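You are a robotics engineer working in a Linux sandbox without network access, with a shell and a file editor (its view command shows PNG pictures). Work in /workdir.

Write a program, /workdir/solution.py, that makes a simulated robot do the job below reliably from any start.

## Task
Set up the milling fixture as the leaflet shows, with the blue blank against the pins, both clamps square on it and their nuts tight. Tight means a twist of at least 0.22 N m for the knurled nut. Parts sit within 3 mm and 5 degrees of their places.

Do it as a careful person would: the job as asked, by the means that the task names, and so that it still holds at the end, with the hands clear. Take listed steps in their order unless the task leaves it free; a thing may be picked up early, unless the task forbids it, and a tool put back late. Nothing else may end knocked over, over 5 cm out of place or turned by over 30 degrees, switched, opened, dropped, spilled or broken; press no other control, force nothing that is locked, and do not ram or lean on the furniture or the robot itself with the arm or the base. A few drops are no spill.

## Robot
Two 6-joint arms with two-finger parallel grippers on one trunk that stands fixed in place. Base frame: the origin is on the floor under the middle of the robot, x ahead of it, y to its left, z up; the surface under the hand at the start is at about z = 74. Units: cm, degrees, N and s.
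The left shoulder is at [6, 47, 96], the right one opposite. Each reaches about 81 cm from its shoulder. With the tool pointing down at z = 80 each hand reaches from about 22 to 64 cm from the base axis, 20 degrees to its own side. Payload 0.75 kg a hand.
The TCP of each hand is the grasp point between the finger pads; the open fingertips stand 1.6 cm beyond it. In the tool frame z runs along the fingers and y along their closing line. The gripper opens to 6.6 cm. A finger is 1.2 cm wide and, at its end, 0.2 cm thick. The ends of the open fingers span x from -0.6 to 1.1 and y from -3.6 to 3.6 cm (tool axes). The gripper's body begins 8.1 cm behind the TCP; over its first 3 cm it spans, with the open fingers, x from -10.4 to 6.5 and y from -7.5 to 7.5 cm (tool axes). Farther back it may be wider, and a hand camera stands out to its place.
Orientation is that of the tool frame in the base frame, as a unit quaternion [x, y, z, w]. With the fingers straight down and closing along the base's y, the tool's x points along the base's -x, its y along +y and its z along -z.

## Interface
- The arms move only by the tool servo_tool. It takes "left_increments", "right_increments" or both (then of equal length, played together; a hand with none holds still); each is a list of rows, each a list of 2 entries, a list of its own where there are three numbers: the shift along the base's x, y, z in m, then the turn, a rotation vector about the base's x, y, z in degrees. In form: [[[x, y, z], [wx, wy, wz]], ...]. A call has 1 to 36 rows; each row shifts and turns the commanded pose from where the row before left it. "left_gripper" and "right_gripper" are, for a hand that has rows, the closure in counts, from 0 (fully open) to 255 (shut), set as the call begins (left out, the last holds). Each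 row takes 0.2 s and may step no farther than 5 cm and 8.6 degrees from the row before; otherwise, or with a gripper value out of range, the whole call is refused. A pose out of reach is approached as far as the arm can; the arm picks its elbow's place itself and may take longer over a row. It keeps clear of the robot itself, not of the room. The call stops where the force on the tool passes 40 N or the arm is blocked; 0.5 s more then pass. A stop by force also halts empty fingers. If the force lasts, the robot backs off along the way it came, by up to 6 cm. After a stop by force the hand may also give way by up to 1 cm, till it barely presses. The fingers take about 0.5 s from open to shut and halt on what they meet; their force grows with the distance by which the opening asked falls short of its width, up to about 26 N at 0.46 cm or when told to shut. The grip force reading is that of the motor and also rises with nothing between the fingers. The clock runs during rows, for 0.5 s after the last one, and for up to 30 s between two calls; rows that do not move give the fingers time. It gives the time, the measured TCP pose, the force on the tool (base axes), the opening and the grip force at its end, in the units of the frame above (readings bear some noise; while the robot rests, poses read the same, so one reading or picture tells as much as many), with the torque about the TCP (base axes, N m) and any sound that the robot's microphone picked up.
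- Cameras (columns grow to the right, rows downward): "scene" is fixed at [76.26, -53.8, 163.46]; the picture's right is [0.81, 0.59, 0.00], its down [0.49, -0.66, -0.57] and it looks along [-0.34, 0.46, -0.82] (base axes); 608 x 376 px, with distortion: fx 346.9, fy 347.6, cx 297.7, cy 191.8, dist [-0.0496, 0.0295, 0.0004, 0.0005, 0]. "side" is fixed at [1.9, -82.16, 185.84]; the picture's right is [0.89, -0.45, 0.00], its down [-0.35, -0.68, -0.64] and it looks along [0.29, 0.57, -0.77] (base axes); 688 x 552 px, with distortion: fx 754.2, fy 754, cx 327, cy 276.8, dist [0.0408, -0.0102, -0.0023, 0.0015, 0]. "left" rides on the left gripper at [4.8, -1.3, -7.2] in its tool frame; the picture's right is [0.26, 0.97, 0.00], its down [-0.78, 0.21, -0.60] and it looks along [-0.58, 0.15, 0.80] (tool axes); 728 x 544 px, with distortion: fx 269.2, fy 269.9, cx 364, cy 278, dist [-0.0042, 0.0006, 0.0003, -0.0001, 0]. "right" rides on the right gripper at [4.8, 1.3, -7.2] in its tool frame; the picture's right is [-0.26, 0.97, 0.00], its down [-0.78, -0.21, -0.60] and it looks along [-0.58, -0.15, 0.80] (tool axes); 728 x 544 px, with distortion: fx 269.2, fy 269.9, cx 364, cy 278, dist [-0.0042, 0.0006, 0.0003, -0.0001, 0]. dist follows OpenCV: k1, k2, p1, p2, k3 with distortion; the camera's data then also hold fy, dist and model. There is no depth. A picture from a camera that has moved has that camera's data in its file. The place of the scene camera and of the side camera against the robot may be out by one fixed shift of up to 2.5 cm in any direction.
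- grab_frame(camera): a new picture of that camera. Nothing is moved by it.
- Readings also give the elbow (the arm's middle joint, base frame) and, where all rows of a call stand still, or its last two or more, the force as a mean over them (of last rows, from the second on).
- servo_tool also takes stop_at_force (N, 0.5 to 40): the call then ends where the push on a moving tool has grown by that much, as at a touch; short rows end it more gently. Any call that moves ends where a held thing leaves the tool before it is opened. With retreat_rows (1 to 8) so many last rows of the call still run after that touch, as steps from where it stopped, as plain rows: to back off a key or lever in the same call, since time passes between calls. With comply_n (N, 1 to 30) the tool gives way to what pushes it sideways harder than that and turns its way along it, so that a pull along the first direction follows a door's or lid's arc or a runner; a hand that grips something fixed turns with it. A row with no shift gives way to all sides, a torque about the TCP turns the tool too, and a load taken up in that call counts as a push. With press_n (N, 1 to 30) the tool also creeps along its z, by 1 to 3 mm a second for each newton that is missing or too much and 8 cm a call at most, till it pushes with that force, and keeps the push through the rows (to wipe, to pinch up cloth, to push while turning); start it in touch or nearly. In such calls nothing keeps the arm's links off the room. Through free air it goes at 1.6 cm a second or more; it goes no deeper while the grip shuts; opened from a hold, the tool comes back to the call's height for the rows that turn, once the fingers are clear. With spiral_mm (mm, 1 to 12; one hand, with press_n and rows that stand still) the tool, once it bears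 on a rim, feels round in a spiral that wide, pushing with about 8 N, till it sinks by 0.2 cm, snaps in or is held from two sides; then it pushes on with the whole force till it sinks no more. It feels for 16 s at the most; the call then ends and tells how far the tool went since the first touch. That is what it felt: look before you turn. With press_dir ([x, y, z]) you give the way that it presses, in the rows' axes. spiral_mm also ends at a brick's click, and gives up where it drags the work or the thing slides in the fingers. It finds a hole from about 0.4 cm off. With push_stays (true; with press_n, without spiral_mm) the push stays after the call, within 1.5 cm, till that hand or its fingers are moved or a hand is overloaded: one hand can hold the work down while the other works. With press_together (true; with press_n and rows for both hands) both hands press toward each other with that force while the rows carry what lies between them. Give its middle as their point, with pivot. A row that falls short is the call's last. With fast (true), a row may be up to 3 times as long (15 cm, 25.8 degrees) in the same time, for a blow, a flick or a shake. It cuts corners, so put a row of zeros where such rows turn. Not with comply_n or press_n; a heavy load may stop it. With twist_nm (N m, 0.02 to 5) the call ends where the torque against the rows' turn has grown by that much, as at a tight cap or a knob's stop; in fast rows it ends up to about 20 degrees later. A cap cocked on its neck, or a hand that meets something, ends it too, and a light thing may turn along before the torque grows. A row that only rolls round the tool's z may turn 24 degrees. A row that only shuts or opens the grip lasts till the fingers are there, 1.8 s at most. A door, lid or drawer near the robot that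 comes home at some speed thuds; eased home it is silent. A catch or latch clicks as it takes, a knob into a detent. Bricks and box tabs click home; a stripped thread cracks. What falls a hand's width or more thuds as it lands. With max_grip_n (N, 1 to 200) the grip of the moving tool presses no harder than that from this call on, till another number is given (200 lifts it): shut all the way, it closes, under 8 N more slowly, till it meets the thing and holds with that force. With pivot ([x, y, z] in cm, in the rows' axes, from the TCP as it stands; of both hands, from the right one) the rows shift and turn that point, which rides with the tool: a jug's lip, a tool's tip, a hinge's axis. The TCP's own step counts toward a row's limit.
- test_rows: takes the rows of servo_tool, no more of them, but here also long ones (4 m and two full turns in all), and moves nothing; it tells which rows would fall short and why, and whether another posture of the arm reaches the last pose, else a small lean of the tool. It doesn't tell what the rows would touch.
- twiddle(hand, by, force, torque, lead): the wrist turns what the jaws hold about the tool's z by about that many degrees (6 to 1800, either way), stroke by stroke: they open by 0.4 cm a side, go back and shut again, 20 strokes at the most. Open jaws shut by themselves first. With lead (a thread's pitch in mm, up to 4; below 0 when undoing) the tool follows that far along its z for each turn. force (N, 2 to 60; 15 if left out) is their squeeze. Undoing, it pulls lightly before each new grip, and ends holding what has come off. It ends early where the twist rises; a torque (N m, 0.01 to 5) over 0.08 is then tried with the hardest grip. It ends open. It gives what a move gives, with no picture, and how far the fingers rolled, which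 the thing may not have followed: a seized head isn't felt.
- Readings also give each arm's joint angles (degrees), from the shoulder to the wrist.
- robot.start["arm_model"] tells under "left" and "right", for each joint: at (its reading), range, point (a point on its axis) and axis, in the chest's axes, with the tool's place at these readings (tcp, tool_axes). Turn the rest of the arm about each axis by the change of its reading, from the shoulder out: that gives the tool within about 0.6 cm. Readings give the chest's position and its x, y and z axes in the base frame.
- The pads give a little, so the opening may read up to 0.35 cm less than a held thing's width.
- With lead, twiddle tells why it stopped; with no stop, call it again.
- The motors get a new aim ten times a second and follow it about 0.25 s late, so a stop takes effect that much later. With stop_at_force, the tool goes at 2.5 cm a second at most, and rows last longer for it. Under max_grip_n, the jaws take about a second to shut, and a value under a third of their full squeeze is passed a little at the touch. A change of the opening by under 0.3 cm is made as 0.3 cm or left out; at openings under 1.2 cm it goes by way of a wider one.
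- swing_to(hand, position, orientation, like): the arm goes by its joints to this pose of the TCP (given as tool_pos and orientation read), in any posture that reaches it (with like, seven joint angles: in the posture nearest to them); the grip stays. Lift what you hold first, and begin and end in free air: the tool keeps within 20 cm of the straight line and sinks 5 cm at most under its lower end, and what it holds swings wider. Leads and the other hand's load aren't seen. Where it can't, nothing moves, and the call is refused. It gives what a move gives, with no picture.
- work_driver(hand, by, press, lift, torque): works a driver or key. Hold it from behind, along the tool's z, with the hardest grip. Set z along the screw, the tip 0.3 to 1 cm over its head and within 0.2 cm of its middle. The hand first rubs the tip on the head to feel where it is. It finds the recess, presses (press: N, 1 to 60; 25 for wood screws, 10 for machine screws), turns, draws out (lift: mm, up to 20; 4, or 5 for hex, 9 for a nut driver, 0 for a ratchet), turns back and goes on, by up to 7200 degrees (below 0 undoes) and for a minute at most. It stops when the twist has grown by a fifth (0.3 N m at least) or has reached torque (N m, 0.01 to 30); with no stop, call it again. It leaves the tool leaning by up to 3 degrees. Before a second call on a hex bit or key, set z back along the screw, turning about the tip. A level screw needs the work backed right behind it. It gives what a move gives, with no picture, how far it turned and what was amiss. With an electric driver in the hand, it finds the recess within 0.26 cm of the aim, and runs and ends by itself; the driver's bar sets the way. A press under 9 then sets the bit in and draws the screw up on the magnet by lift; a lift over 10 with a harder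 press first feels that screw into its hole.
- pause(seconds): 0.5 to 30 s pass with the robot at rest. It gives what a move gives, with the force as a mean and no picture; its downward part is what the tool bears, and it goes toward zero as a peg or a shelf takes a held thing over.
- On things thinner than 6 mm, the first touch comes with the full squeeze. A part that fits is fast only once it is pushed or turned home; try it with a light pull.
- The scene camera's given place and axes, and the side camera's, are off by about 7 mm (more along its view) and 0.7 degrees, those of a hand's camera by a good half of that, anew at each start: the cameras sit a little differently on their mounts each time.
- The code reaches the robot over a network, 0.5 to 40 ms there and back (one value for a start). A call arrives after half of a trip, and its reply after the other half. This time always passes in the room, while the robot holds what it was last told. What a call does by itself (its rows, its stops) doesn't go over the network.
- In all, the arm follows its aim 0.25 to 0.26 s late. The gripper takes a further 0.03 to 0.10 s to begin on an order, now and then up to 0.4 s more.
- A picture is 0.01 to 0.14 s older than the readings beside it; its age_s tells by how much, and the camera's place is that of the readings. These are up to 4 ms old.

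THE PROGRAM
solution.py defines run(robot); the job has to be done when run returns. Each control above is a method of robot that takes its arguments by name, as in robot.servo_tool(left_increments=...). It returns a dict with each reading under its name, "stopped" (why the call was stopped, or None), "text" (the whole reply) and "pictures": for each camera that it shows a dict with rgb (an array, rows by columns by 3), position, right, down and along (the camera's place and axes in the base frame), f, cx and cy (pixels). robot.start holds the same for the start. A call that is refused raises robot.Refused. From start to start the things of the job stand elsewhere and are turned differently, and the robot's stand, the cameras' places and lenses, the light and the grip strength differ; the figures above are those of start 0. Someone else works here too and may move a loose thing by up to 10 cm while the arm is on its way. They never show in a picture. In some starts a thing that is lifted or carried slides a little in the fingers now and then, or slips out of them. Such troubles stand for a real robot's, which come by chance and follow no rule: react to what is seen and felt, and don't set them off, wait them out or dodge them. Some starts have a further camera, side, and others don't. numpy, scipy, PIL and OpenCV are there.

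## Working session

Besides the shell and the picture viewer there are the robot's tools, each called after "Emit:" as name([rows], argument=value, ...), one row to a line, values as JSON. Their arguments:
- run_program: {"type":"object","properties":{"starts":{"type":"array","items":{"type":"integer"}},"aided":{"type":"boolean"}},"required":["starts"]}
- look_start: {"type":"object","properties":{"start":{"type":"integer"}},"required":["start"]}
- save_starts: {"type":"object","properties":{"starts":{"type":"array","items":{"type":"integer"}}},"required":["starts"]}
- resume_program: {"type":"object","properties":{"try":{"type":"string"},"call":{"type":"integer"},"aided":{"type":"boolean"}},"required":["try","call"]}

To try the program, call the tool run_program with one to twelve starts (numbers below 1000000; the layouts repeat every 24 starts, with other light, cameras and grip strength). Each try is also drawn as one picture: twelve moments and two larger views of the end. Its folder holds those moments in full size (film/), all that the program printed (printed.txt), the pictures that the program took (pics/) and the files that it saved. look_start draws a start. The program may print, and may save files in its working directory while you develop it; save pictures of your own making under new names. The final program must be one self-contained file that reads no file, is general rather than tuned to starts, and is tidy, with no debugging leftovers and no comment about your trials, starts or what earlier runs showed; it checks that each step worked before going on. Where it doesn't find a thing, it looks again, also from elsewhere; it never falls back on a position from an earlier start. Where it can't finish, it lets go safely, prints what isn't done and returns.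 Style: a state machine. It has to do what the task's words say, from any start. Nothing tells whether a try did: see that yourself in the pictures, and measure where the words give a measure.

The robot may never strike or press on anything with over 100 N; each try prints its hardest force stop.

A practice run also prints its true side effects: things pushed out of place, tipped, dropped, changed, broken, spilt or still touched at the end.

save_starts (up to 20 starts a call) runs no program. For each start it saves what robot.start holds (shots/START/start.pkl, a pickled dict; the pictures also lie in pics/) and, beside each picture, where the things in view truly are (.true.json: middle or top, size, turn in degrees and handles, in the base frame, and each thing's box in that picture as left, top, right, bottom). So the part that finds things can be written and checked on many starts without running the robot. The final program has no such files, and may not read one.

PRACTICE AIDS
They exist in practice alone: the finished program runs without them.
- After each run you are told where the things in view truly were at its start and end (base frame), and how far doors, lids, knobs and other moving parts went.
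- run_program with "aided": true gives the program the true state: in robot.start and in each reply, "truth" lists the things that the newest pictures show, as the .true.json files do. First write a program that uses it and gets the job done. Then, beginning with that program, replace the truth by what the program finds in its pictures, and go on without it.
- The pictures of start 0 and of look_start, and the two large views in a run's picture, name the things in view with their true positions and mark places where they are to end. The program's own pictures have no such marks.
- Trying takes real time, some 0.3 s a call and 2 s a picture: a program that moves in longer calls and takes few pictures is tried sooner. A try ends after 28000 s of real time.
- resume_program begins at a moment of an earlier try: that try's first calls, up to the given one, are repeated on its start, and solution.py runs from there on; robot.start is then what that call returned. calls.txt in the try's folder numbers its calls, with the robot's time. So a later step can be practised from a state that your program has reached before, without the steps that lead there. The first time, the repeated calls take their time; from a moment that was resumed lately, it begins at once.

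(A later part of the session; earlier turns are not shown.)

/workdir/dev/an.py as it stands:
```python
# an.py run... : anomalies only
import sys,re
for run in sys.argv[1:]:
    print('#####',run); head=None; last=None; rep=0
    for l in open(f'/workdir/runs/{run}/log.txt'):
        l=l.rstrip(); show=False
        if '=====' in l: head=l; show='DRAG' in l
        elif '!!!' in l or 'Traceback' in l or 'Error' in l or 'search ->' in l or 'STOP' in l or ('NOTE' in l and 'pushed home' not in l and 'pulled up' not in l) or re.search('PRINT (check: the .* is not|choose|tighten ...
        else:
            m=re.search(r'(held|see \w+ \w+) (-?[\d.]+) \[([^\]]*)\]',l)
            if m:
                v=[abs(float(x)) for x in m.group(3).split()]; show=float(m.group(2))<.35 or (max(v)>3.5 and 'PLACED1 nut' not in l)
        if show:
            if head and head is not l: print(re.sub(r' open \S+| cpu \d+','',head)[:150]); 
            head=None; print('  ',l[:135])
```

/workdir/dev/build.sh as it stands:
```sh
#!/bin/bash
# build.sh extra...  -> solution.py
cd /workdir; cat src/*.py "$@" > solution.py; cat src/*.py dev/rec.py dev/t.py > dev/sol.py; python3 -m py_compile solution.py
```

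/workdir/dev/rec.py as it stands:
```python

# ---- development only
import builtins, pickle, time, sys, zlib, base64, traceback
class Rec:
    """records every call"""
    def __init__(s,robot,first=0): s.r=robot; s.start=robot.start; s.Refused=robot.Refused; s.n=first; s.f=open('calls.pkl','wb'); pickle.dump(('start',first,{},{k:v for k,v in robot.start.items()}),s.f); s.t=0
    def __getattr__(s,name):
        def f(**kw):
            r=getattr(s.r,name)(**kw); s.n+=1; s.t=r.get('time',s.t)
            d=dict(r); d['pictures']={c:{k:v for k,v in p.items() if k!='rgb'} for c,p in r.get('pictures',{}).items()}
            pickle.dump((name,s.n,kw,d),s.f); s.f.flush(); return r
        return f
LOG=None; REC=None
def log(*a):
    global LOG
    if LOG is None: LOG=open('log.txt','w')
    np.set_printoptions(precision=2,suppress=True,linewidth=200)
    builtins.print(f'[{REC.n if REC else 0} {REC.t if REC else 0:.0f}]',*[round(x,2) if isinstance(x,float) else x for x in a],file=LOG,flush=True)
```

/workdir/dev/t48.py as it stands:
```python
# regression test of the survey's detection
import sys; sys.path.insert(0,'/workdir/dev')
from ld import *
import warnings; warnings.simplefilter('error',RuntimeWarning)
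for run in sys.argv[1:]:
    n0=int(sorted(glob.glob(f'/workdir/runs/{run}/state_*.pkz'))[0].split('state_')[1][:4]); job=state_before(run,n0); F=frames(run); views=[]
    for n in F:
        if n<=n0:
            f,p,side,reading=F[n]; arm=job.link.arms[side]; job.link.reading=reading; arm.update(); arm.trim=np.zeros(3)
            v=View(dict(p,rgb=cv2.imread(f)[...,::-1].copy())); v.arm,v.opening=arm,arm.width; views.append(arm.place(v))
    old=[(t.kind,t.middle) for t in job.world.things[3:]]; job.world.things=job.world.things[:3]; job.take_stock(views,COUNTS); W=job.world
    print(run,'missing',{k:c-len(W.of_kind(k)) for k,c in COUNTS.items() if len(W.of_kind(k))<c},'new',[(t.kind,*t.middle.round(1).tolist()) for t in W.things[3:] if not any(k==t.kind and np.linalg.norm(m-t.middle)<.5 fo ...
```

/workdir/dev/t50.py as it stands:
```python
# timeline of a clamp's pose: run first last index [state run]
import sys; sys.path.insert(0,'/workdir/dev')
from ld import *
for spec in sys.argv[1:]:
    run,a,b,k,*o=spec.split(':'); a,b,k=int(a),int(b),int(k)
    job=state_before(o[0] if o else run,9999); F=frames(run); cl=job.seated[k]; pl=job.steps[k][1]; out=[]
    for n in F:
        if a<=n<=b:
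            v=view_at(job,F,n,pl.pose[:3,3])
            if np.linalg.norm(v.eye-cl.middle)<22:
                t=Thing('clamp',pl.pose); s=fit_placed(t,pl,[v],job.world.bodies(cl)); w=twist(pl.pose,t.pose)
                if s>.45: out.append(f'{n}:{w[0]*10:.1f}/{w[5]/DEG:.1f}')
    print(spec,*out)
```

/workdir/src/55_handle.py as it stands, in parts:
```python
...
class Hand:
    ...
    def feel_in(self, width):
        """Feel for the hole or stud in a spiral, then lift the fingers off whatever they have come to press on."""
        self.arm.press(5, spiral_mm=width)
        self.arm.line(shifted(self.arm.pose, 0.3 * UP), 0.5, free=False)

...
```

```bash
cd /workdir; cut -c1-150 runs/04[34]_*/log.txt; cd dev; python3 t50.py 043_start69:425:900:10 044_start67:390:900:9 044_start67:390:900:10
```

```text
[425 0] ('035_start69', 425, {}, 13)
[425 0] ===== 12 washer [ 32.99 -20.89  76.03] right cost 4.6 open 3.6/3.3 pick [ 33.26 -21.15  77.43] h135 l30 drop [46.09  6.12 82.16] h76 l30  cpu 
[428 668]  see PICK washer 0.77 [-0.7  0.9 -1.8] 0.0 trim [0. 0. 0.]
[430 671]  took [ 0.8 -0.3 -0.1] w 2.04
[433 677]  held 0.79 [ 0.5 -0.1 -1.3] [0. 1. 0.] trim [-0.6  0.4  0.6] w 2.04 
[436 680]  aligned [-0.8  0.9  1.9] [ 0.   0.2 -0. ] F [-4.1 -5.   0.2]
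[437 681]  brought [-0.3  0.3 -2. ] [-0.2  0.2 -0. ] F [-2.2 -1.4  1.6]
[438 681]  held 0.71 [ 0. -0.  0.] [-0.   0.1  0. ] trim [-0.6  0.4  0.6] w 2.04 
[438 681]  entered [-0.2  0.3  5.5] [-0.3  0.2  0. ] F [-2.2 -1.4  1.6]
[441 684]  see PLACED1 washer 0.76 [-0.1  0.   0.3] 0.0
[390 0] ('035_start67', 390, {}, 13)
[390 0] ===== 11 washer [ 36.51 -23.86  75.93] right cost 4.9 open 3.6/3.3 pick [ 36.15 -23.5   77.33] h-45 l35 drop [50.69  3.16 82.02] h60 l35  cpu 
[392 615]  see PICK washer 0.84 [-0.9  1.   0. ] 0.0 trim [0. 0. 0.]
[395 619]  took [-0.2  0.1  0.2] w 2.04
[398 626]  held 0.73 [-0.5 -0.  -0. ] [-0.1  1.3  0.1] trim [0. 0. 0.] w 2.04 
[399 628]  aligned [ 0.4  0.2 -0.2] [ 0.   0.1 -0. ] F [ 5.1  5.4 -2.3]
[400 629]  brought [-0.5 -0.3 -1.1] [-0.2  0.3  0. ] F [-2.5 -2.1  1.4]
[401 629]  held 0.69 [0. 0. 0.] [-0.1 -0.2  0. ] trim [0.2 0.1 0.5] w 2.04 
[401 629]  entered [-0.3 -0.2  6.9] [0.  0.3 0. ] F [-2.5 -2.1  1.4]
[404 632]  see PLACED1 washer 0.57 [ 0.1 -0.1  0.3] 0.0
[404 632] ===== 12 washer [ 39.52 -29.05  75.92] right cost 4.2 open 3.6/3.3 pick [ 39.49 -29.03  77.28] h-30 l18 drop [50.86 -4.42 81.98] h30 l18  cp
[406 639]  see PICK washer 0.85 [-0.5  0.5 -0.1] 0.0 trim [0. 0. 0.]
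[410 643]  took [-0.3  0.2  0.3] w 2.1
[413 649]  held 0.71 [-0.1 -0.   0.4] [ 0.   0.3 -0. ] trim [0.1 0.1 0.2] w 2.1 
[416 652]  aligned [ 0.4 -0.7 -1. ] [-0.1 -0.  -0. ] F [ 7.2  6.7 -1.8]
[417 653]  brought [1.2 0.3 4.4] [ 0.1 -0.3  0. ] F [-0.5 -1.8  6.3]
[418 655]  press [-0.2 -0.1 -8.7] stopped in row 2 (right hand): it sank and bears again, or i
[421 657]  held 0.76 [ 0.  -0.  -0.1] [-0.  -0.7  0. ] trim [ 0.4 -0.2 -0.1] w 2.1 
[421 657]  entered [0.9 0.5 4. ] [ 0.4 -0.8  0. ] F [ 5.5  5.7 -2.8]
[424 659]  see PLACED1 washer 0.66 [-0.   0.1  0.4] 0.0
043_start69:425:900:10 433:-0.8/0.6 438:-0.5/0.7 441:-0.9/0.6
044_start67:390:900:9 398:-2.3/0.1 401:-1.7/0.1 404:-2.3/0.1 413:-2.0/0.1 421:-1.9/0.2 424:-2.0/0.2
044_start67:390:900:10 398:-1.4/-0.1 401:0.2/-0.1 404:-1.4/-0.1 413:-0.9/-0.4 421:-0.6/-0.5 424:-0.9/-0.4
```

```bash
cd /workdir; sed -i 's/self.arm.line(shifted(self.arm.pose, 0.3 \* UP), 0.5, free=False)/self.arm.line(shifted(self.arm.pose, 0.4 * UP), 0.5, free=False)/' src/55_handle.py; bash dev/build.sh dev/rec.py dev/t.py; cd dev; (python3 dry.py 013_start0 | tail -3 | cut -c1-200) & python3 t48.py 032_start60; wait; cd ..; bash dev/build.sh dev/rec.py dev/t.py dev/hook.py; awk 'length>120' src/*.py
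```

```text
032_start60 missing {} new []
Traceback (most recent call last):
  File "/workdir/dev/dry.py", line 42, in <module>
    for r in sys.argv[1:]: dry(r)
                           ~~~^^^
  File "/workdir/dev/dry.py", line 40, in dry
    t0=time.time(); job.run(); Job.choose=ch
                    ~~~~~~~^^
  File "/workdir/solution.py", line 1928, in run
    self.state = getattr(self, self.state.name.lower())()
                 ~~~~~~~~~~~~~~~~~~~~~~~~~~~~~~~~~~~~~~^^
  File "/workdir/solution.py", line 2187, in check
    seen = find_placed(self.world, part, place, [self.hand.look(spot)])
  File "/workdir/solution.py", line 1159, in find_placed
    if any(place.hole in measure_holes(view, world.plate, view.pose)[0] for view in views):
       ~~~^^^^^^^^^^^^^^^^^^^^^^^^^^^^^^^^^^^^^^^^^^^^^^^^^^^^^^^^^^^^^^^^^^^^^^^^^^^^^^^^
  File "/workdir/solution.py", line 1159, in <genexpr>
    if any(place.hole in measure_holes(view, world.plate, view.pose)[0] for view in views):
                                                          ^^^^^^^^^
AttributeError: 'NoneType' object has no attribute 'pose'
```

```bash
cd /workdir; grep -n "fit_placed" dev/dry.py; sed -i 's/^\(\s*\)\(S\.\|sol\.\|solution\.\)\?fit_placed=\(.*\)$/&/' dev/dry.py; cat dev/dry.py | cut -c1-220
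```

```text
28:    M.fit_placed=fp
# dry run: kinematic fake robot, vision stubbed -> catches code errors and shows plans
import sys,os,glob,pickle; os.makedirs('/tmp/dry',exist_ok=True); os.chdir('/tmp/dry')
src=open('/workdir/solution.py').read()
import types; M=types.ModuleType('solm'); sys.modules['solm']=M; exec(compile(src,'/workdir/solution.py','exec'),M.__dict__)
from solm import *
import numpy as np
def dry(run):
    link,survey,views=M.load(open(sorted(glob.glob(f'/workdir/runs/{run}/state_*.pkz'))[0],'rb').read())
    pl,out,th=pickle.load(open(f'/workdir/dev/w/w_{run}.pkl','rb')); W=World(pl); W.outline=out; W.things=[Thing(*t) for t in th]
    class R: n=0; t=0
    for a in link.arms.values(): a.torque=0
    M.REC=R
    job=Job.__new__(Job); init=Link; M.Link=lambda r:link; job.__init__(None); M.Link=init
    job.world=W; job.hands={a:Hand(a,W) for a in job.arms}; job.steps=leaflet_steps(pl); job.state=State.CHOOSE
    def follow(a,path,free=True,**o):
        R.n+=1; R.t+=.2*len(path)+.5; a.q=path[-1]; a.in_step=True
        if a.side+'_gripper' in o: a.width=6.6*(1-o[a.side+'_gripper']/255)
        if o.get('twist_nm',1)<.2: a.in_step=False; raise Stopped('twist')
    Arm.follow=follow
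    def grip(a,w): a.width=max(w,WIDTHS[job.part.kind]-.15); R.t+=1
    Arm.grip=grip; Arm.get_in_step=lambda a:None; Wrench.pull_up=lambda w:out.append(f'[{w.arm.side[0]}{len(w.headings)*7.5:.0f}]') or 1; Arm.press=lambda *a,**k:None
    Hand.look=lambda h,t:None; Hand.measure_grasp=lambda h,v:None; Job.look_again=lambda j,p:np.eye(4)
    def fp(p,pl,v,b):
        if p.kind!='nut' or p in job.tight: p.pose=pl.pose
        elif job.state is State.CHECK: p.pose=shifted(pl.pose,.8*UP)
        else: return 0
        return 1
    M.fit_placed=fp
    M.print=lambda *a:out.append('!'+a[0][8:]) if not a[0].startswith('not done') and '!'+a[0][8:] not in out else None
    def search(j): W.things.append(j.part); return State.CHOOSE
    Job.search=search; M.save=lambda j:None
    ch=Job.choose; out=[]
    def choose(j):
        r=ch(j)
        if R.t>3000: return State.DONE
        if r is State.PICK: p=j.plan; out.append(f"{j.part.kind[:2]}{p.arm.side[0].upper()}{np.arctan2(-p.pick[2,0],-p.pick[2,2])/DEG:.0f}"+(f'({p.cost:.0f})' if p.cost>4 else '')+('' if p.place is j.step[1] else '>h' if
        if r is State.DRAG: out.append(f'drag{np.linalg.norm(j.plan.stroke):.0f}({j.plan.cost:.0f})')
        return r
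    Job.choose=choose; cl=Hand.clearance; gaps=[]
    t0=time.time(); job.run(); Job.choose=ch
    print(run,f'{time.time()-t0:.0f}s sim {R.t:.0f}',' '.join(out),flush=True)
for r in sys.argv[1:]: dry(r)
```

```bash
cd /workdir; sed -i 's/^    M.fit_placed=fp/    M.fit_placed=fp; M.find_placed=lambda w,p,pl,v:fp(p,pl,v,None)/' dev/dry.py; bash dev/build.sh dev/rec.py dev/t.py; cd dev; python3 dry.py 013_start0 | tail -3 | cut -c1-200; cd ..; bash dev/build.sh dev/rec.py dev/t.py dev/hook.py
```

```text
013_start0 14s sim 574 buR25 buR18 buL45(5) piR18 piL18 piL45 poR18 poR18 blR25 clR10 clR0 waR0 waR0 nuR0 [r308] nuR0 [r308]
```

Emit:
run_program(starts=[72,73,74,75,76,77,78,79])

```text
start 72: the program ran to its end; ended at 951 s after 594 calls; force stops 0; side effects: none; picture: runs/045_start72/film.png
truly, at the start (base frame, cm): rest button middle [33.8, 24.9, 75.3], turned 109.0 degrees; rest button middle [44.2, 5.4, 75.3], turned -99.0 degrees; rest button middle [30.9, -4.8, 75.3], turned -134.0 degrees; locating pin middle [48.7, 27.2, 75.8], turned 154.0 degrees; locating pin middle [30.6, 9.5, 75.8], turned 146.0 degrees; locating pin middle [33.1, 14.4, 75.8], turned 162.0 degrees; heel post middle [56.3, -9.9, 75.9], turned 8.0 degrees; heel post middle [31.3, 1.6, 75.9], turned 142.0 degrees; blued blank middle [68.9, -28.2, 74.6], turned 173.0 degrees; strap clamp middle [55.8, -29.5, 74.6], turned 166.0 degrees; thick washer middle [29.6, -23.8, 75.9], turned -94.0 degrees; strap clamp middle [47.1, -34.1, 74.6], turned 88.0 degrees; thick washer middle [29.2, -29.8, 75.9], turned -94.0 degrees; knurled nut middle [37.1, -31.9, 74.8], turned -145.0 degrees; knurled nut middle [47.6, -48.0, 74.8], turned -4.0 degrees; pin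 stand middle [44.0, 17.0, 75.1], turned -90.0 degrees
truly, at the end (base frame, cm): rest button middle [44.0, -14.0, 76.3], turned 19.0 degrees; rest button middle [44.0, -6.0, 76.3], turned -146.0 degrees; rest button middle [42.0, -10.0, 76.3], turned -121.0 degrees; locating pin middle [40.0, -16.0, 76.8], turned 45.0 degrees; locating pin middle [42.0, -2.0, 76.8], turned 122.0 degrees; locating pin middle [40.0, -4.0, 76.8], turned 56.0 degrees; heel post middle [50.0, -6.0, 76.9], turned -14.0 degrees; heel post middle [50.0, -14.0, 76.9], turned 81.0 degrees; blued blank middle [42.6, -10.3, 78.2], turned -90.0 degrees; strap clamp middle [47.2, -6.0, 79.4], turned -89.0 degrees; thick washer middle [46.0, -6.1, 80.2], turned -153.0 degrees; strap clamp middle [47.3, -14.1, 79.4], turned -89.0 degrees; thick washer middle [46.0, -14.1, 80.2], turned -133.0 degrees; knurled nut middle [46.0, -6.0, 81.2], turned 147.0 degrees; knurled nut middle [46.0, -14.0, 81.2], turned -24.0 degrees; washer board middle [29.4, -26.8, 75.0], turned -94.0 degrees

start 73: the program ran to its end; ended at 1197 s after 795 calls; force stops 0; side effects: none; picture: runs/045_start73/film.png
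truly, at the start (base frame, cm): rest button middle [47.6, 15.6, 75.3], turned -57.0 degrees; rest button middle [43.9, 4.2, 75.3], turned -64.0 degrees; rest button middle [43.9, -3.4, 75.3], turned 7.0 degrees; locating pin middle [43.9, 35.9, 75.8], turned 137.0 degrees; locating pin middle [40.6, 17.8, 75.8], turned 178.0 degrees; locating pin middle [52.4, 16.6, 75.8], turned 46.0 degrees; heel post middle [65.0, 26.0, 75.9], turned -45.0 degrees; heel post middle [68.1, 13.8, 75.9], turned 102.0 degrees; blued blank middle [70.3, -40.3, 74.6], turned 76.0 degrees; strap clamp middle [54.8, -16.2, 74.6], turned 75.0 degrees; thick washer middle [44.9, -24.1, 75.9], turned -86.0 degrees; strap clamp middle [59.1, -30.9, 74.6], turned -13.0 degrees; thick washer middle [45.3, -30.1, 75.9], turned -86.0 degrees; knurled nut middle [45.2, -42.2, 74.8], turned 112.0 degrees; knurled nut middle [51.7, -33.0, 74.8], turned -16.0 degrees; washer board middle [45.1, -27.1, 75.0], turned -86.0 degrees
truly, at the end (base frame, cm): rest button middle [54.0, 4.0, 76.3], turned -36.0 degrees; rest button middle [52.0, 0.0, 76.3], turned 20.0 degrees; locating pin middle [50.0, -6.0, 76.8], turned 45.0 degrees; locating pin middle [50.0, 6.0, 76.8], turned -165.0 degrees; locating pin middle [52.0, 8.0, 76.8], turned 29.0 degrees; heel post middle [60.0, -4.0, 76.9], turned -2.0 degrees; heel post middle [60.0, 4.0, 76.9], turned 48.0 degrees; blued blank middle [52.6, -0.4, 78.2], turned 90.0 degrees; strap clamp middle [57.2, 3.9, 79.4], turned -89.0 degrees; thick washer middle [56.0, 3.9, 80.2], turned -118.0 degrees; strap clamp middle [57.1, -4.1, 79.4], turned -90.0 degrees; thick washer middle [56.0, -4.0, 80.2], turned 20.0 degrees; knurled nut middle [56.0, -4.0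, 81.2], turned 33.0 degrees; knurled nut middle [56.0, 4.0, 81.2], turned -114.0 degrees; washer board middle [45.0, -27.1, 75.0], turned -86.0 degrees; pin stand middle [54.0, 27.0, 75.1], turned -90.0 degrees

start 74: the program ran to its end; ended at 1062 s after 623 calls; force stops 0; side effects: none; picture: runs/045_start74/film.png
truly, at the start (base frame, cm): rest button middle [51.8, 26.4, 75.3], turned 14.0 degrees; rest button middle [33.8, 17.1, 75.3], turned -41.0 degrees; rest button middle [32.7, 52.6, 75.3], turned 5.0 degrees; locating pin middle [30.2, 37.1, 75.8], turned -133.0 degrees; locating pin middle [29.5, 16.1, 75.8], turned 169.0 degrees; locating pin middle [28.7, 23.1, 75.8], turned 28.0 degrees; heel post middle [56.6, 20.8, 75.9], turned 119.0 degrees; heel post middle [26.9, 26.9, 75.9], turned -66.0 degrees; blued blank middle [62.0, -2.3, 74.6], turned -97.0 degrees; strap clamp middle [46.7, -8.7, 74.6], turned 19.0 degrees; thick washer middle [30.6, -15.8, 75.9], turned -56.0 degrees; strap clamp middle [54.6, -19.6, 74.6], turned -9.0 degrees; thick washer middle [33.9, -20.8, 75.9], turned -56.0 degrees; knurled nut middle [43.9, -31.4, 74.8], turned -166.0 degrees; knurled nut middle [60.5, -24.0, 74.8], turned -79.0 degrees; washer board middle [32.3, -18.3, 75.0], turned -56.0 degrees
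truly, at the end (base frame, cm): rest button middle [42.0, 10.0, 76.3], turned 3.0 degrees; rest button middle [44.0, 14.0, 76.3], turned 14.0 degrees; rest button middle [44.0, 6.0, 76.3], turned 39.0 degrees; locating pin middle [40.0, 4.0, 76.8], turned -105.0 degrees; locating pin middle [42.0, 18.1, 76.8], turned -138.0 degrees; locating pin middle [40.0, 16.0, 76.8], turned 149.0 degrees; heel post middle [50.0, 14.0, 76.9], turned 149.0 degrees; heel post middle [50.0, 6.0, 76.9], turned -96.0 degrees; blued blank middle [42.7, 9.9, 78.2], turned -91.0 degrees; strap clamp middle [47.1, 14.0, 79.4], turned -91.0 degrees; thick washer middle [46.0, 14.1, 80.2], turned -91.0 degrees; strap clamp middle [47.2, 6.0, 79.4], turned -89.0 degrees; thick washer middle [46.0, 5.9, 80.2], turned -88.0 degrees; knurled nut middle [46.0, 6.0, 81.2], turned 139.0 degrees; knurled nut middle [46.0, 14.0, 81.2], turned -113.0 degrees; pin stand middle [44.0, 37.0, 75.1], turned -90.0 degrees

start 75: the program ran to its end; ended at 1058 s after 662 calls; force stops 0; side effects: none; picture: runs/045_start75/film.png
truly, at the start (base frame, cm): rest button middle [54.5, 31.4, 75.3], turned -118.0 degrees; rest button middle [28.9, 3.8, 75.3], turned -70.0 degrees; rest button middle [32.6, 12.1, 75.3], turned 59.0 degrees; locating pin middle [53.6, 44.8, 75.8], turned 129.0 degrees; locating pin middle [41.5, 38.0, 76.6], turned -105.0 degrees; locating pin middle [29.9, 37.1, 74.7], turned -106.0 degrees; heel post middle [31.6, 23.8, 75.9], turned -135.0 degrees; heel post middle [56.0, 21.1, 75.9], turned -37.0 degrees; blued blank middle [59.9, -21.4, 74.6], turned -162.0 degrees; strap clamp middle [50.9, -7.6, 74.6], turned -86.0 degrees; thick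 washer middle [35.5, -17.6, 75.9], turned -104.0 degrees; strap clamp middle [45.0, -14.1, 74.6], turned -111.0 degrees; thick washer middle [34.1, -23.5, 75.9], turned -104.0 degrees; knurled nut middle [46.2, -24.9, 74.8], turned 75.0 degrees; knurled nut middle [42.6, -34.6, 74.8], turned -151.0 degrees; washer board middle [34.8, -20.5, 75.0], turned -104.0 degrees
truly, at the end (base frame, cm): rest button middle [44.0, 6.0, 76.3], turned -106.0 degrees; rest button middle [42.0, 10.0, 76.3], turned -23.0 degrees; rest button middle [44.0, 14.0, 76.3], turned 45.0 degrees; locating pin middle [40.0, 16.0, 76.8], turned 105.0 degrees; locating pin middle [42.0, 18.0, 76.8], turned -165.0 degrees; locating pin middle [40.0, 4.0, 76.8], turned 135.0 degrees; heel post middle [50.0, 6.0, 76.9], turned -150.0 degrees; heel post middle [50.0, 14.0, 76.9], turned -12.0 degrees; blued blank middle [42.5, 9.9, 78.2], turned -90.0 degrees; strap clamp middle [47.1, 14.0, 79.4], turned -90.0 degrees; thick washer middle [46.0, 13.9, 80.2], turned 166.0 degrees; strap clamp middle [47.0, 6.0, 79.4], turned -89.0 degrees; thick washer middle [46.0, 5.9, 80.2], turned -164.0 degrees; knurled nut middle [46.0, 14.0, 81.2], turned -35.0 degrees; knurled nut middle [46.0, 6.0, 81.2], turned 149.0 degrees; pin stand middle [41.5, 38.0, 75.1], turned -105.0 degrees

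start 76: the program ran to its end; ended at 1128 s after 737 calls; force stops 0; side effects: none; picture: runs/045_start76/film.png
truly, at the start (base frame, cm): rest button middle [42.7, 40.0, 75.3], turned -101.0 degrees; rest button middle [64.8, 27.5, 75.3], turned 104.0 degrees; rest button middle [38.6, 36.8, 75.3], turned 110.0 degrees; locating pin middle [38.7, 28.8, 74.7], turned 84.0 degrees; locating pin middle [41.9, 16.0, 75.8], turned 126.0 degrees; locating pin middle [57.2, 17.2, 75.8], turned -119.0 degrees; heel post middle [33.9, 29.8, 75.9], turned -85.0 degrees; heel post middle [38.5, -0.6, 75.9], turned 49.0 degrees; blued blank middle [64.0, -19.1, 74.6], turned 74.0 degrees; strap clamp middle [44.7, -16.9, 74.6], turned 72.0 degrees; thick washer middle [38.5, -26.5, 75.9], turned -120.0 degrees; strap clamp middle [54.3, -25.9, 74.6], turned -179.0 degrees; thick washer middle [35.6, -31.8, 75.9], turned -120.0 degrees; knurled nut middle [45.9, -35.9, 74.8], turned -150.0 degrees; knurled nut middle [56.4, -37.3, 74.8], turned -152.0 degrees; pin stand middle [49.0, 27.0, 75.1], turned -90.0 degrees
truly, at the end (base frame, cm): rest button middle [49.0, -4.0, 76.3], turned -173.0 degrees; rest button middle [49.0, 4.0, 76.3], turned 89.0 degrees; rest button middle [47.0, 0.0, 76.3], turned 6.0 degrees; locating pin middle [45.0, -6.0, 76.8], turned -75.0 degrees; locating pin middle [47.0, 8.0, 76.8], turned 165.0 degrees; locating pin middle [45.0, 6.0, 76.8], turned -45.0 degrees; heel post middle [55.0, -4.0, 76.9], turned -86.0 degrees; heel post middle [55.0, 4.0, 76.9], turned 139.0 degrees; blued blank middle [47.5, -0.1, 78.2], turned 90.0 degrees; strap clamp middle [52.0, 3.9, 79.4], turned -90.0 degrees; thick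 washer middle [51.0, 3.9, 80.2], turned -149.0 degrees; strap clamp middle [52.1, -4.1, 79.4], turned -89.0 degrees; thick washer middle [51.0, -4.1, 80.2], turned -44.0 degrees; knurled nut middle [51.0, 4.0, 81.2], turned 122.0 degrees; knurled nut middle [51.0, -4.0, 81.2], turned -177.0 degrees; washer board middle [37.1, -29.1, 75.0], turned -120.0 degrees

start 77: the program ran to its end; ended at 957 s after 519 calls; force stops 0; side effects: none; picture: runs/045_start77/film.png
truly, at the start (base frame, cm): rest button middle [63.6, 18.3, 75.3], turned -66.0 degrees; rest button middle [59.9, 18.8, 75.3], turned 62.0 degrees; rest button middle [55.3, 33.1, 75.3], turned -153.0 degrees; locating pin middle [56.0, 29.3, 75.8], turned -157.0 degrees; locating pin middle [44.0, 37.0, 76.6], turned -90.0 degrees; locating pin middle [30.1, 23.0, 75.8], turned -179.0 degrees; heel post middle [54.2, 23.1, 75.9], turned 124.0 degrees; heel post middle [32.6, 36.5, 75.9], turned -76.0 degrees; blued blank middle [61.1, -14.7, 74.6], turned 119.0 degrees; strap clamp middle [44.7, -7.5, 74.6], turned 79.0 degrees; thick washer middle [34.7, -15.6, 75.9], turned -104.0 degrees; strap clamp middle [44.1, -16.9, 74.6], turned -109.0 degrees; thick washer middle [33.2, -21.4, 75.9], turned -104.0 degrees; knurled nut middle [47.7, -31.8, 74.8], turned -80.0 degrees; knurled nut middle [45.5, -23.2, 74.8], turned -119.0 degrees; washer board middle [33.9, -18.5, 75.0], turned -104.0 degrees
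truly, at the end (base frame, cm): rest button middle [42.0, 10.0, 76.3], turned -37.0 degrees; rest button middle [44.0, 14.0, 76.3], turned 78.0 degrees; rest button middle [44.0, 6.0, 76.3], turned -135.0 degrees; locating pin middle [56.0, 29.3, 75.8], turned -157.0 degrees; locating pin middle [44.0, 37.0, 76.6], turned -90.0 degrees; locating pin middle [30.1, 23.0, 75.8], turned -179.0 degrees; heel post middle [54.2, 23.1, 75.9], turned 124.0 degrees; heel post middle [32.6, 36.5, 75.9], turned -76.0 degrees; blued blank middle [61.1, -14.7, 74.6], turned 119.0 degrees; strap clamp middle [44.7, -7.5, 74.6], turned 79.0 degrees; thick washer middle [34.7, -15.6, 75.9], turned -104.0 degrees; strap clamp middle [44.1, -16.9, 74.6], turned -109.0 degrees; thick washer middle [33.2, -21.4, 75.9], turned -104.0 degrees; knurled nut middle [47.7, -31.8, 74.8], turned -80.0 degrees; knurled nut middle [45.5, -23.2, 74.8], turned -119.0 degrees; pin stand middle [44.0, 37.0, 75.1], turned -90.0 degrees
not done: a button is not in its place

start 78: the program ran to its end; ended at 1068 s after 652 calls; force stops 0; side effects: none; picture: runs/045_start78/film.png
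truly, at the start (base frame, cm): rest button middle [42.0, -2.0, 76.3], turned -127.0 degrees; rest button middle [33.4, 16.3, 75.3], turned 149.0 degrees; rest button middle [56.6, -16.9, 74.7], turned -101.0 degrees; locating pin middle [45.0, 29.2, 75.8], turned -171.0 degrees; locating pin middle [29.5, 16.7, 75.8], turned -23.0 degrees; locating pin middle [39.3, 7.0, 75.8], turned 169.0 degrees; heel post middle [58.2, -3.2, 75.9], turned -11.0 degrees; heel post middle [53.2, 6.9, 75.9], turned -71.0 degrees; blued blank middle [68.0, -28.0, 74.6], turned -7.0 degrees; strap clamp middle [49.0, -28.7, 74.6], turned 153.0 degrees; thick washer middle [38.3, -35.2, 75.9], turned -103.0 degrees; strap clamp middle [47.3, -41.0, 74.6], turned 45.0 degrees; thick washer middle [37.0, -41.1, 75.9], turned -103.0 degrees; knurled nut middle [36.8, -50.4, 74.8], turned -121.0 degrees; knurled nut middle [63.3, -48.9, 74.8], turned 72.0 degrees; pin stand middle [44.0, 17.0, 75.1], turned -90.0 degrees
truly, at the end (base frame, cm): rest button middle [44.0, -6.0, 76.3], turned -156.0 degrees; rest button middle [42.0, -10.0, 76.3], turned -165.0 degrees; rest button middle [44.0, -14.0, 76.3], turned -105.0 degrees; locating pin middle [40.0, -16.0, 76.8], turned 75.0 degrees; locating pin middle [40.0, -4.0, 76.8], turned -140.0 degrees; locating pin middle [42.0, -2.0, 76.8], turned 135.0 degrees; heel post middle [50.0, -6.0, 76.9], turned 48.0 degrees; heel post middle [50.0, -14.0, 76.9], turned -25.0 degrees; blued blank middle [42.6, -10.2, 78.2], turned 90.0 degrees; strap clamp middle [47.0, -6.1, 79.4], turned -89.0 degrees; thick washer middle [46.0, -6.0, 80.2], turned -5.0 degrees; strap clamp middle [47.2, -14.1, 79.4], turned -89.0 degrees; thick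 washer middle [46.0, -14.1, 80.2], turned -56.0 degrees; knurled nut middle [46.0, -6.0, 81.2], turned -76.0 degrees; knurled nut middle [46.0, -14.0, 81.2], turned 69.0 degrees; washer board middle [37.5, -38.1, 75.0], turned -103.0 degrees

start 79: the program ran to its end; ended at 1123 s after 742 calls; force stops 0; side effects: none; picture: runs/045_start79/film.png
truly, at the start (base frame, cm): rest button middle [34.2, 1.2, 75.3], turned 64.0 degrees; rest button middle [37.6, 38.0, 75.3], turned -153.0 degrees; rest button middle [35.1, 25.9, 75.3], turned 141.0 degrees; locating pin middle [37.5, 29.8, 75.8], turned -72.0 degrees; locating pin middle [33.7, 18.9, 75.8], turned 48.0 degrees; locating pin middle [33.2, 7.3, 75.8], turned 144.0 degrees; heel post middle [35.4, 33.3, 75.9], turned 55.0 degrees; heel post middle [64.7, 14.9, 75.9], turned 84.0 degrees; blued blank middle [70.4, -31.4, 74.6], turned -20.0 degrees; strap clamp middle [57.2, -17.9, 74.6], turned 31.0 degrees; thick washer middle [39.8, -23.1, 75.9], turned -98.0 degrees; strap clamp middle [39.1, -13.6, 74.6], turned -122.0 degrees; thick washer middle [39.0, -29.0, 75.9], turned -98.0 degrees; knurled nut middle [49.9, -42.1, 74.8], turned 52.0 degrees; knurled nut middle [57.3, -26.8, 74.8], turned -63.0 degrees; pin stand middle [49.0, 27.0, 75.1], turned -90.0 degrees
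truly, at the end (base frame, cm): rest button middle [49.0, 4.0, 76.3], turned 106.0 degrees; rest button middle [49.0, -4.0, 76.3], turned -93.0 degrees; locating pin middle [45.0, -6.0, 76.8], turned -165.0 degrees; locating pin middle [45.0, 6.0, 76.8], turned 165.0 degrees; locating pin middle [47.0, 8.0, 76.8], turned 178.0 degrees; heel post middle [55.0, -4.0, 76.9], turned -65.0 degrees; heel post middle [55.0, 4.0, 76.9], turned 101.0 degrees; blued blank middle [47.6, -0.2, 78.2], turned 90.0 degrees; strap clamp middle [52.1, -4.1, 79.4], turned -89.0 degrees; thick washer middle [50.9, 4.0, 80.2], turned 28.0 degrees; strap clamp middle [52.1, 4.0, 79.4], turned -88.0 degrees; thick washer middle [51.0, -4.1, 80.2], turned -37.0 degrees; knurled nut middle [51.0, -4.0, 81.2], turned 10.0 degrees; knurled nut middle [51.0, 4.0, 81.2], turned -55.0 degrees; washer board middle [39.4, -26.1, 75.0], turned -98.0 degrees; pin stand middle [49.0, 27.0, 75.1], turned -90.0 degrees
```

```bash
cd /workdir; python3 dev/an.py runs/045_* 2>&1 | cut -c1-220 | head -90
```

```text
##### runs/045_start72
Traceback (most recent call last):
  File "/workdir/dev/an.py", line 5, in <module>
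    for l in open(f'/workdir/runs/{run}/log.txt'):
             ~~~~^^^^^^^^^^^^^^^^^^^^^^^^^^^^^^^^
FileNotFoundError: [Errno 2] No such file or directory: '/workdir/runs/runs/045_start72/log.txt'
```

```bash
cd /workdir; cut -c1-170 runs/045_start77/log.txt | head -90
```

```text
[66 85] survey -> CHOOSE [44.86 10.8  76.34] [('leaflet', 79.4, 19.8, 87.2), ('stand', 43.5, 37.8, 75.0), ('board', 34.0, -17.8, 74.7), ('blank', 61.2, -13.9, 74.5), ('cl
[66 85] ===== 0 button [59.73 19.74 75.32] left cost 1.1 open 2.8/2.5 pick [59.77 19.72 77.27] h-30 l18 drop [43.86 14.78 78.6 ] h-14 l18  cpu 0
[68 105]  see PICK button 0.70 [ 0.2  0.1 -0.6] 0.0 trim [0. 0. 0.]
[72 110]  took [0.6 0.1 0.3] w 1.25
[75 115]  held 0.50 [ 0.4 -0.1 -0.1] [-0.1  0.2  0. ] trim [ 0.3  0.1 -0.1] w 1.25 
[77 117]  aligned [-0.   0.2 -0.4] [ 0. -0. -0.] F [ 1.9 -2.4 -0.3]
[78 118]  brought [1.  0.  1.6] [-0.1 -0.4 -0. ] F [ 1.8 -0.1  1.8]
[79 118]  held 0.42 [ 0.2 -0.  -0.4] [-0.1 -0.1  0. ] trim [-0.2 -0.1  0.1] w 1.25 
[80 120]  brought [ 0.3 -0.4  1.3] [-0.1 -0.1 -0. ] F [-3.7  2.7  1.2]
[80 120]  entered [ 0.3 -0.4  4.8] [-0.1 -0.1 -0. ] F [-3.7  2.7  1.2]
[83 122]  see PLACED1 button 0.45 [-0.  -0.1  1.1] 0.0
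[83 122] ===== 1 button [63.4  19.24 75.3 ] left cost 1.3 open 2.8/2.5 pick [63.3  19.29 77.29] h-30 l25 drop [41.75 10.77 78.63] h1 l25  cpu 0
[85 126]  see PICK button 0.71 [-0.3  0.1 -0.1] 0.0 trim [0. 0. 0.]
[87 129]  took [ 1.2  0.  -0.4] w 1.25
[90 135]  held 0.61 [ 0.4 -0.2 -0.4] [-0.1 -0.   0. ] trim [-0.1 -0.2 -0. ] w 1.25 
[91 137]  aligned [ 0.5 -0.4  0.1] [-0.1 -0.   0. ] F [ 0.5 -0.8  1.5]
[92 138]  brought [ 0.7 -0.   0.5] [-0.2 -0.1 -0. ] F [ 0.3 -0.9  2.3]
[93 138]  held 0.46 [ 0.1 -0.1 -0.4] [-0.  -0.9  0. ] trim [-0.  -0.1 -0.1] w 1.25 
[94 139]  brought [ 0.4 -0.   0.5] [-0.1 -0.1  0. ] F [-3.4  2.7  1.4]
[94 139]  entered [ 0.4 -0.   4. ] [-0.1 -0.1  0. ] F [-3.4  2.7  1.4]
[97 142]  see PLACED1 button 0.45 [ 0.  -0.1  0.6] 0.0
[97 142] ===== 2 button [54.87 33.94 75.34] left cost 1.2 open 2.8/2.5 pick [54.9  33.92 77.29] h-45 l18 drop [43.93  6.77 78.6 ] h-29 l18  cpu 0
[99 148]  see PICK button 0.69 [ 0.3  0.2 -0.7] 0.0 trim [0. 0. 0.]
[103 152]  took [ 0.1 -0.7 -0.2] w 1.25
[106 158]  held 0.44 [ 0.5 -0.1 -0.4] [-0.   0.2 -0. ] trim [-0.2 -0.1 -0. ] w 1.25 
[108 160]  aligned [ 0.4  0.  -1. ] [-0.1  0.1  0. ] F [ 4.  -4.6 -1.2]
[109 161]  brought [ 0.5 -0.5  1.7] [-0.1 -0.2 -0. ] F [ 2.  -1.1  1.8]
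[110 161]  held 0.47 [ 0.4 -0.1 -1.1] [-0.1 -6.8  0. ] trim [-0.4 -0.3  0. ] w 1.25 
[111 164]  brought [-0.2 -0.4  4.3] [-0.1 -0.1 -0. ] F [-7.8  6.2  3. ]
[112 176]  press [-1.1  0.6 -5. ] stopped in row 2 (left hand): it sank and bears again, or is
[114 177]  entered [-1.8  0.2  6.7] [0.2 1.  0. ] F [ 2.4 -2.8 -3.2]
[117 179]  see PLACED1 button 0.36 [-0.1 -0.1  1.2] 0.0
[123 188]  see PLACED3 button 0.16 [-0.  -0.2  0.7] 0.0
[123 188]  see PLACED3 button 0.21 [ 0.3 -0.2 10.8] -0.6
[123 188] PRINT check: the button is not where it was put
[123 188] check -> SEARCH
[147 220]  at [ 2.1 -3.5 -0.3]
[169 247]  NOTE on top plate [array([49.65,  6.44, 76.76])] cpu 36
[169 247] search -> CHOOSE [44.86 10.8  76.34] [('button', 49.7, 6.4, 76.8)]
[169 247] ===== 2 button [49.65  6.44 76.76] left cost 21.3 open 4.0/4.0 pick [49.91  6.36 78.09] h-5 l5 drop [34.4  -5.2  75.66] h68 l-25 RELAY cpu 3
[171 281]  see PICK button 0.26 [ 2.6 -5.3 -0. ] 7.9 trim [-0.5 -0.1  0. ]
[175 286] !!! TROUBLE pick the fingers missed the button
[175 286] PRINT pick: the fingers missed the button
[178 289] recover -> SEARCH
[224 348]  NOTE on top plate [array([49.66,  6.45, 76.75])] cpu 35
[224 348] search -> CHOOSE [44.86 10.8  76.34] [('button', 49.7, 6.4, 76.7)]
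[224 348] ===== 2 button [49.66  6.45 76.75] left cost 21.7 open 4.0/4.0 pick [49.17  6.43 78.01] h175 l-5 drop [34.13 -5.83 75.98] h-113 l25 RELAY cpu 3
[226 383]  see PICK button 0.26 [ 5.4 -4.4  1.2] 5.3 trim [-0.5  0.4  0.5]
[230 387] !!! TROUBLE pick the fingers missed the button
[230 387] PRINT pick: the fingers missed the button
[233 390] recover -> SEARCH
[279 450]  NOTE on top plate [array([49.73,  6.39, 76.63])] cpu 37
[279 450] search -> CHOOSE [44.86 10.8  76.34] [('button', 49.7, 6.4, 76.6)]
[279 450] PRINT choose: no hand can get at the button
[279 450] choose -> SEARCH
[325 537]  NOTE on top plate [array([49.66,  6.44, 76.74])] cpu 30
[325 537] search -> CHOOSE [44.86 10.8  76.34] [('button', 49.7, 6.4, 76.7)]
[325 537] ===== 2 button [49.66  6.44 76.74] left cost 24.5 open 4.0/4.0 pick [49.92  6.36 78.07] h-5 l5 drop [34.4  -5.2  75.66] h68 l-25 RELAY cpu 3
[327 571]  see PICK button 0.25 [-0.7 -5.7  1.4] 1.2 trim [-0.7  0.   0.3]
[329 574] !!! TROUBLE pick the fingers missed the button
[329 574] PRINT pick: the fingers missed the button
[332 577] recover -> SEARCH
[378 635]  NOTE on top plate [array([49.73,  6.38, 76.63])] cpu 31
[378 635] search -> CHOOSE [44.86 10.8  76.34] [('button', 49.7, 6.4, 76.6)]
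[378 635] PRINT choose: no hand can get at the button
[378 635] choose -> SEARCH
[424 722]  NOTE on top plate [array([49.73,  6.38, 76.62])] cpu 35
[430 761]  NOTE on top stand [] cpu 16
[430 761] !!! TROUBLE search no button is to be seen
[430 761] PRINT search: no button is to be seen
[432 788] recover -> CHOOSE
[432 788] choose -> SEARCH
[472 837]  NOTE on top plate [array([49.73,  6.38, 76.63])] cpu 33
[472 837] search -> CHOOSE [44.86 10.8  76.34] [('button', 49.7, 6.4, 76.6)]
[472 837] PRINT choose: no hand can get at the button
[472 837] choose -> SEARCH
[518 923]  NOTE on top plate [array([49.72,  6.39, 76.64])] cpu 31
[518 923] search -> CHOOSE [44.86 10.8  76.34] [('button', 49.7, 6.4, 76.6)]
[518 923] PRINT not done: a button is not in its place
[518 923] PRINT not done: a pin is not in its place
[518 923] PRINT not done: a pin is not in its place
[518 923] PRINT not done: a pin is not in its place
[518 923] PRINT not done: a post is not in its place
[518 923] PRINT not done: a post is not in its place
[518 923] PRINT not done: a blank is not in its place
[518 923] PRINT not done: a clamp is not in its place
[518 923] PRINT not done: a clamp is not in its place
[518 923] PRINT not done: a washer is not in its place
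[518 923] PRINT not done: a washer is not in its place
[518 923] PRINT not done: a nut is not in its place
```

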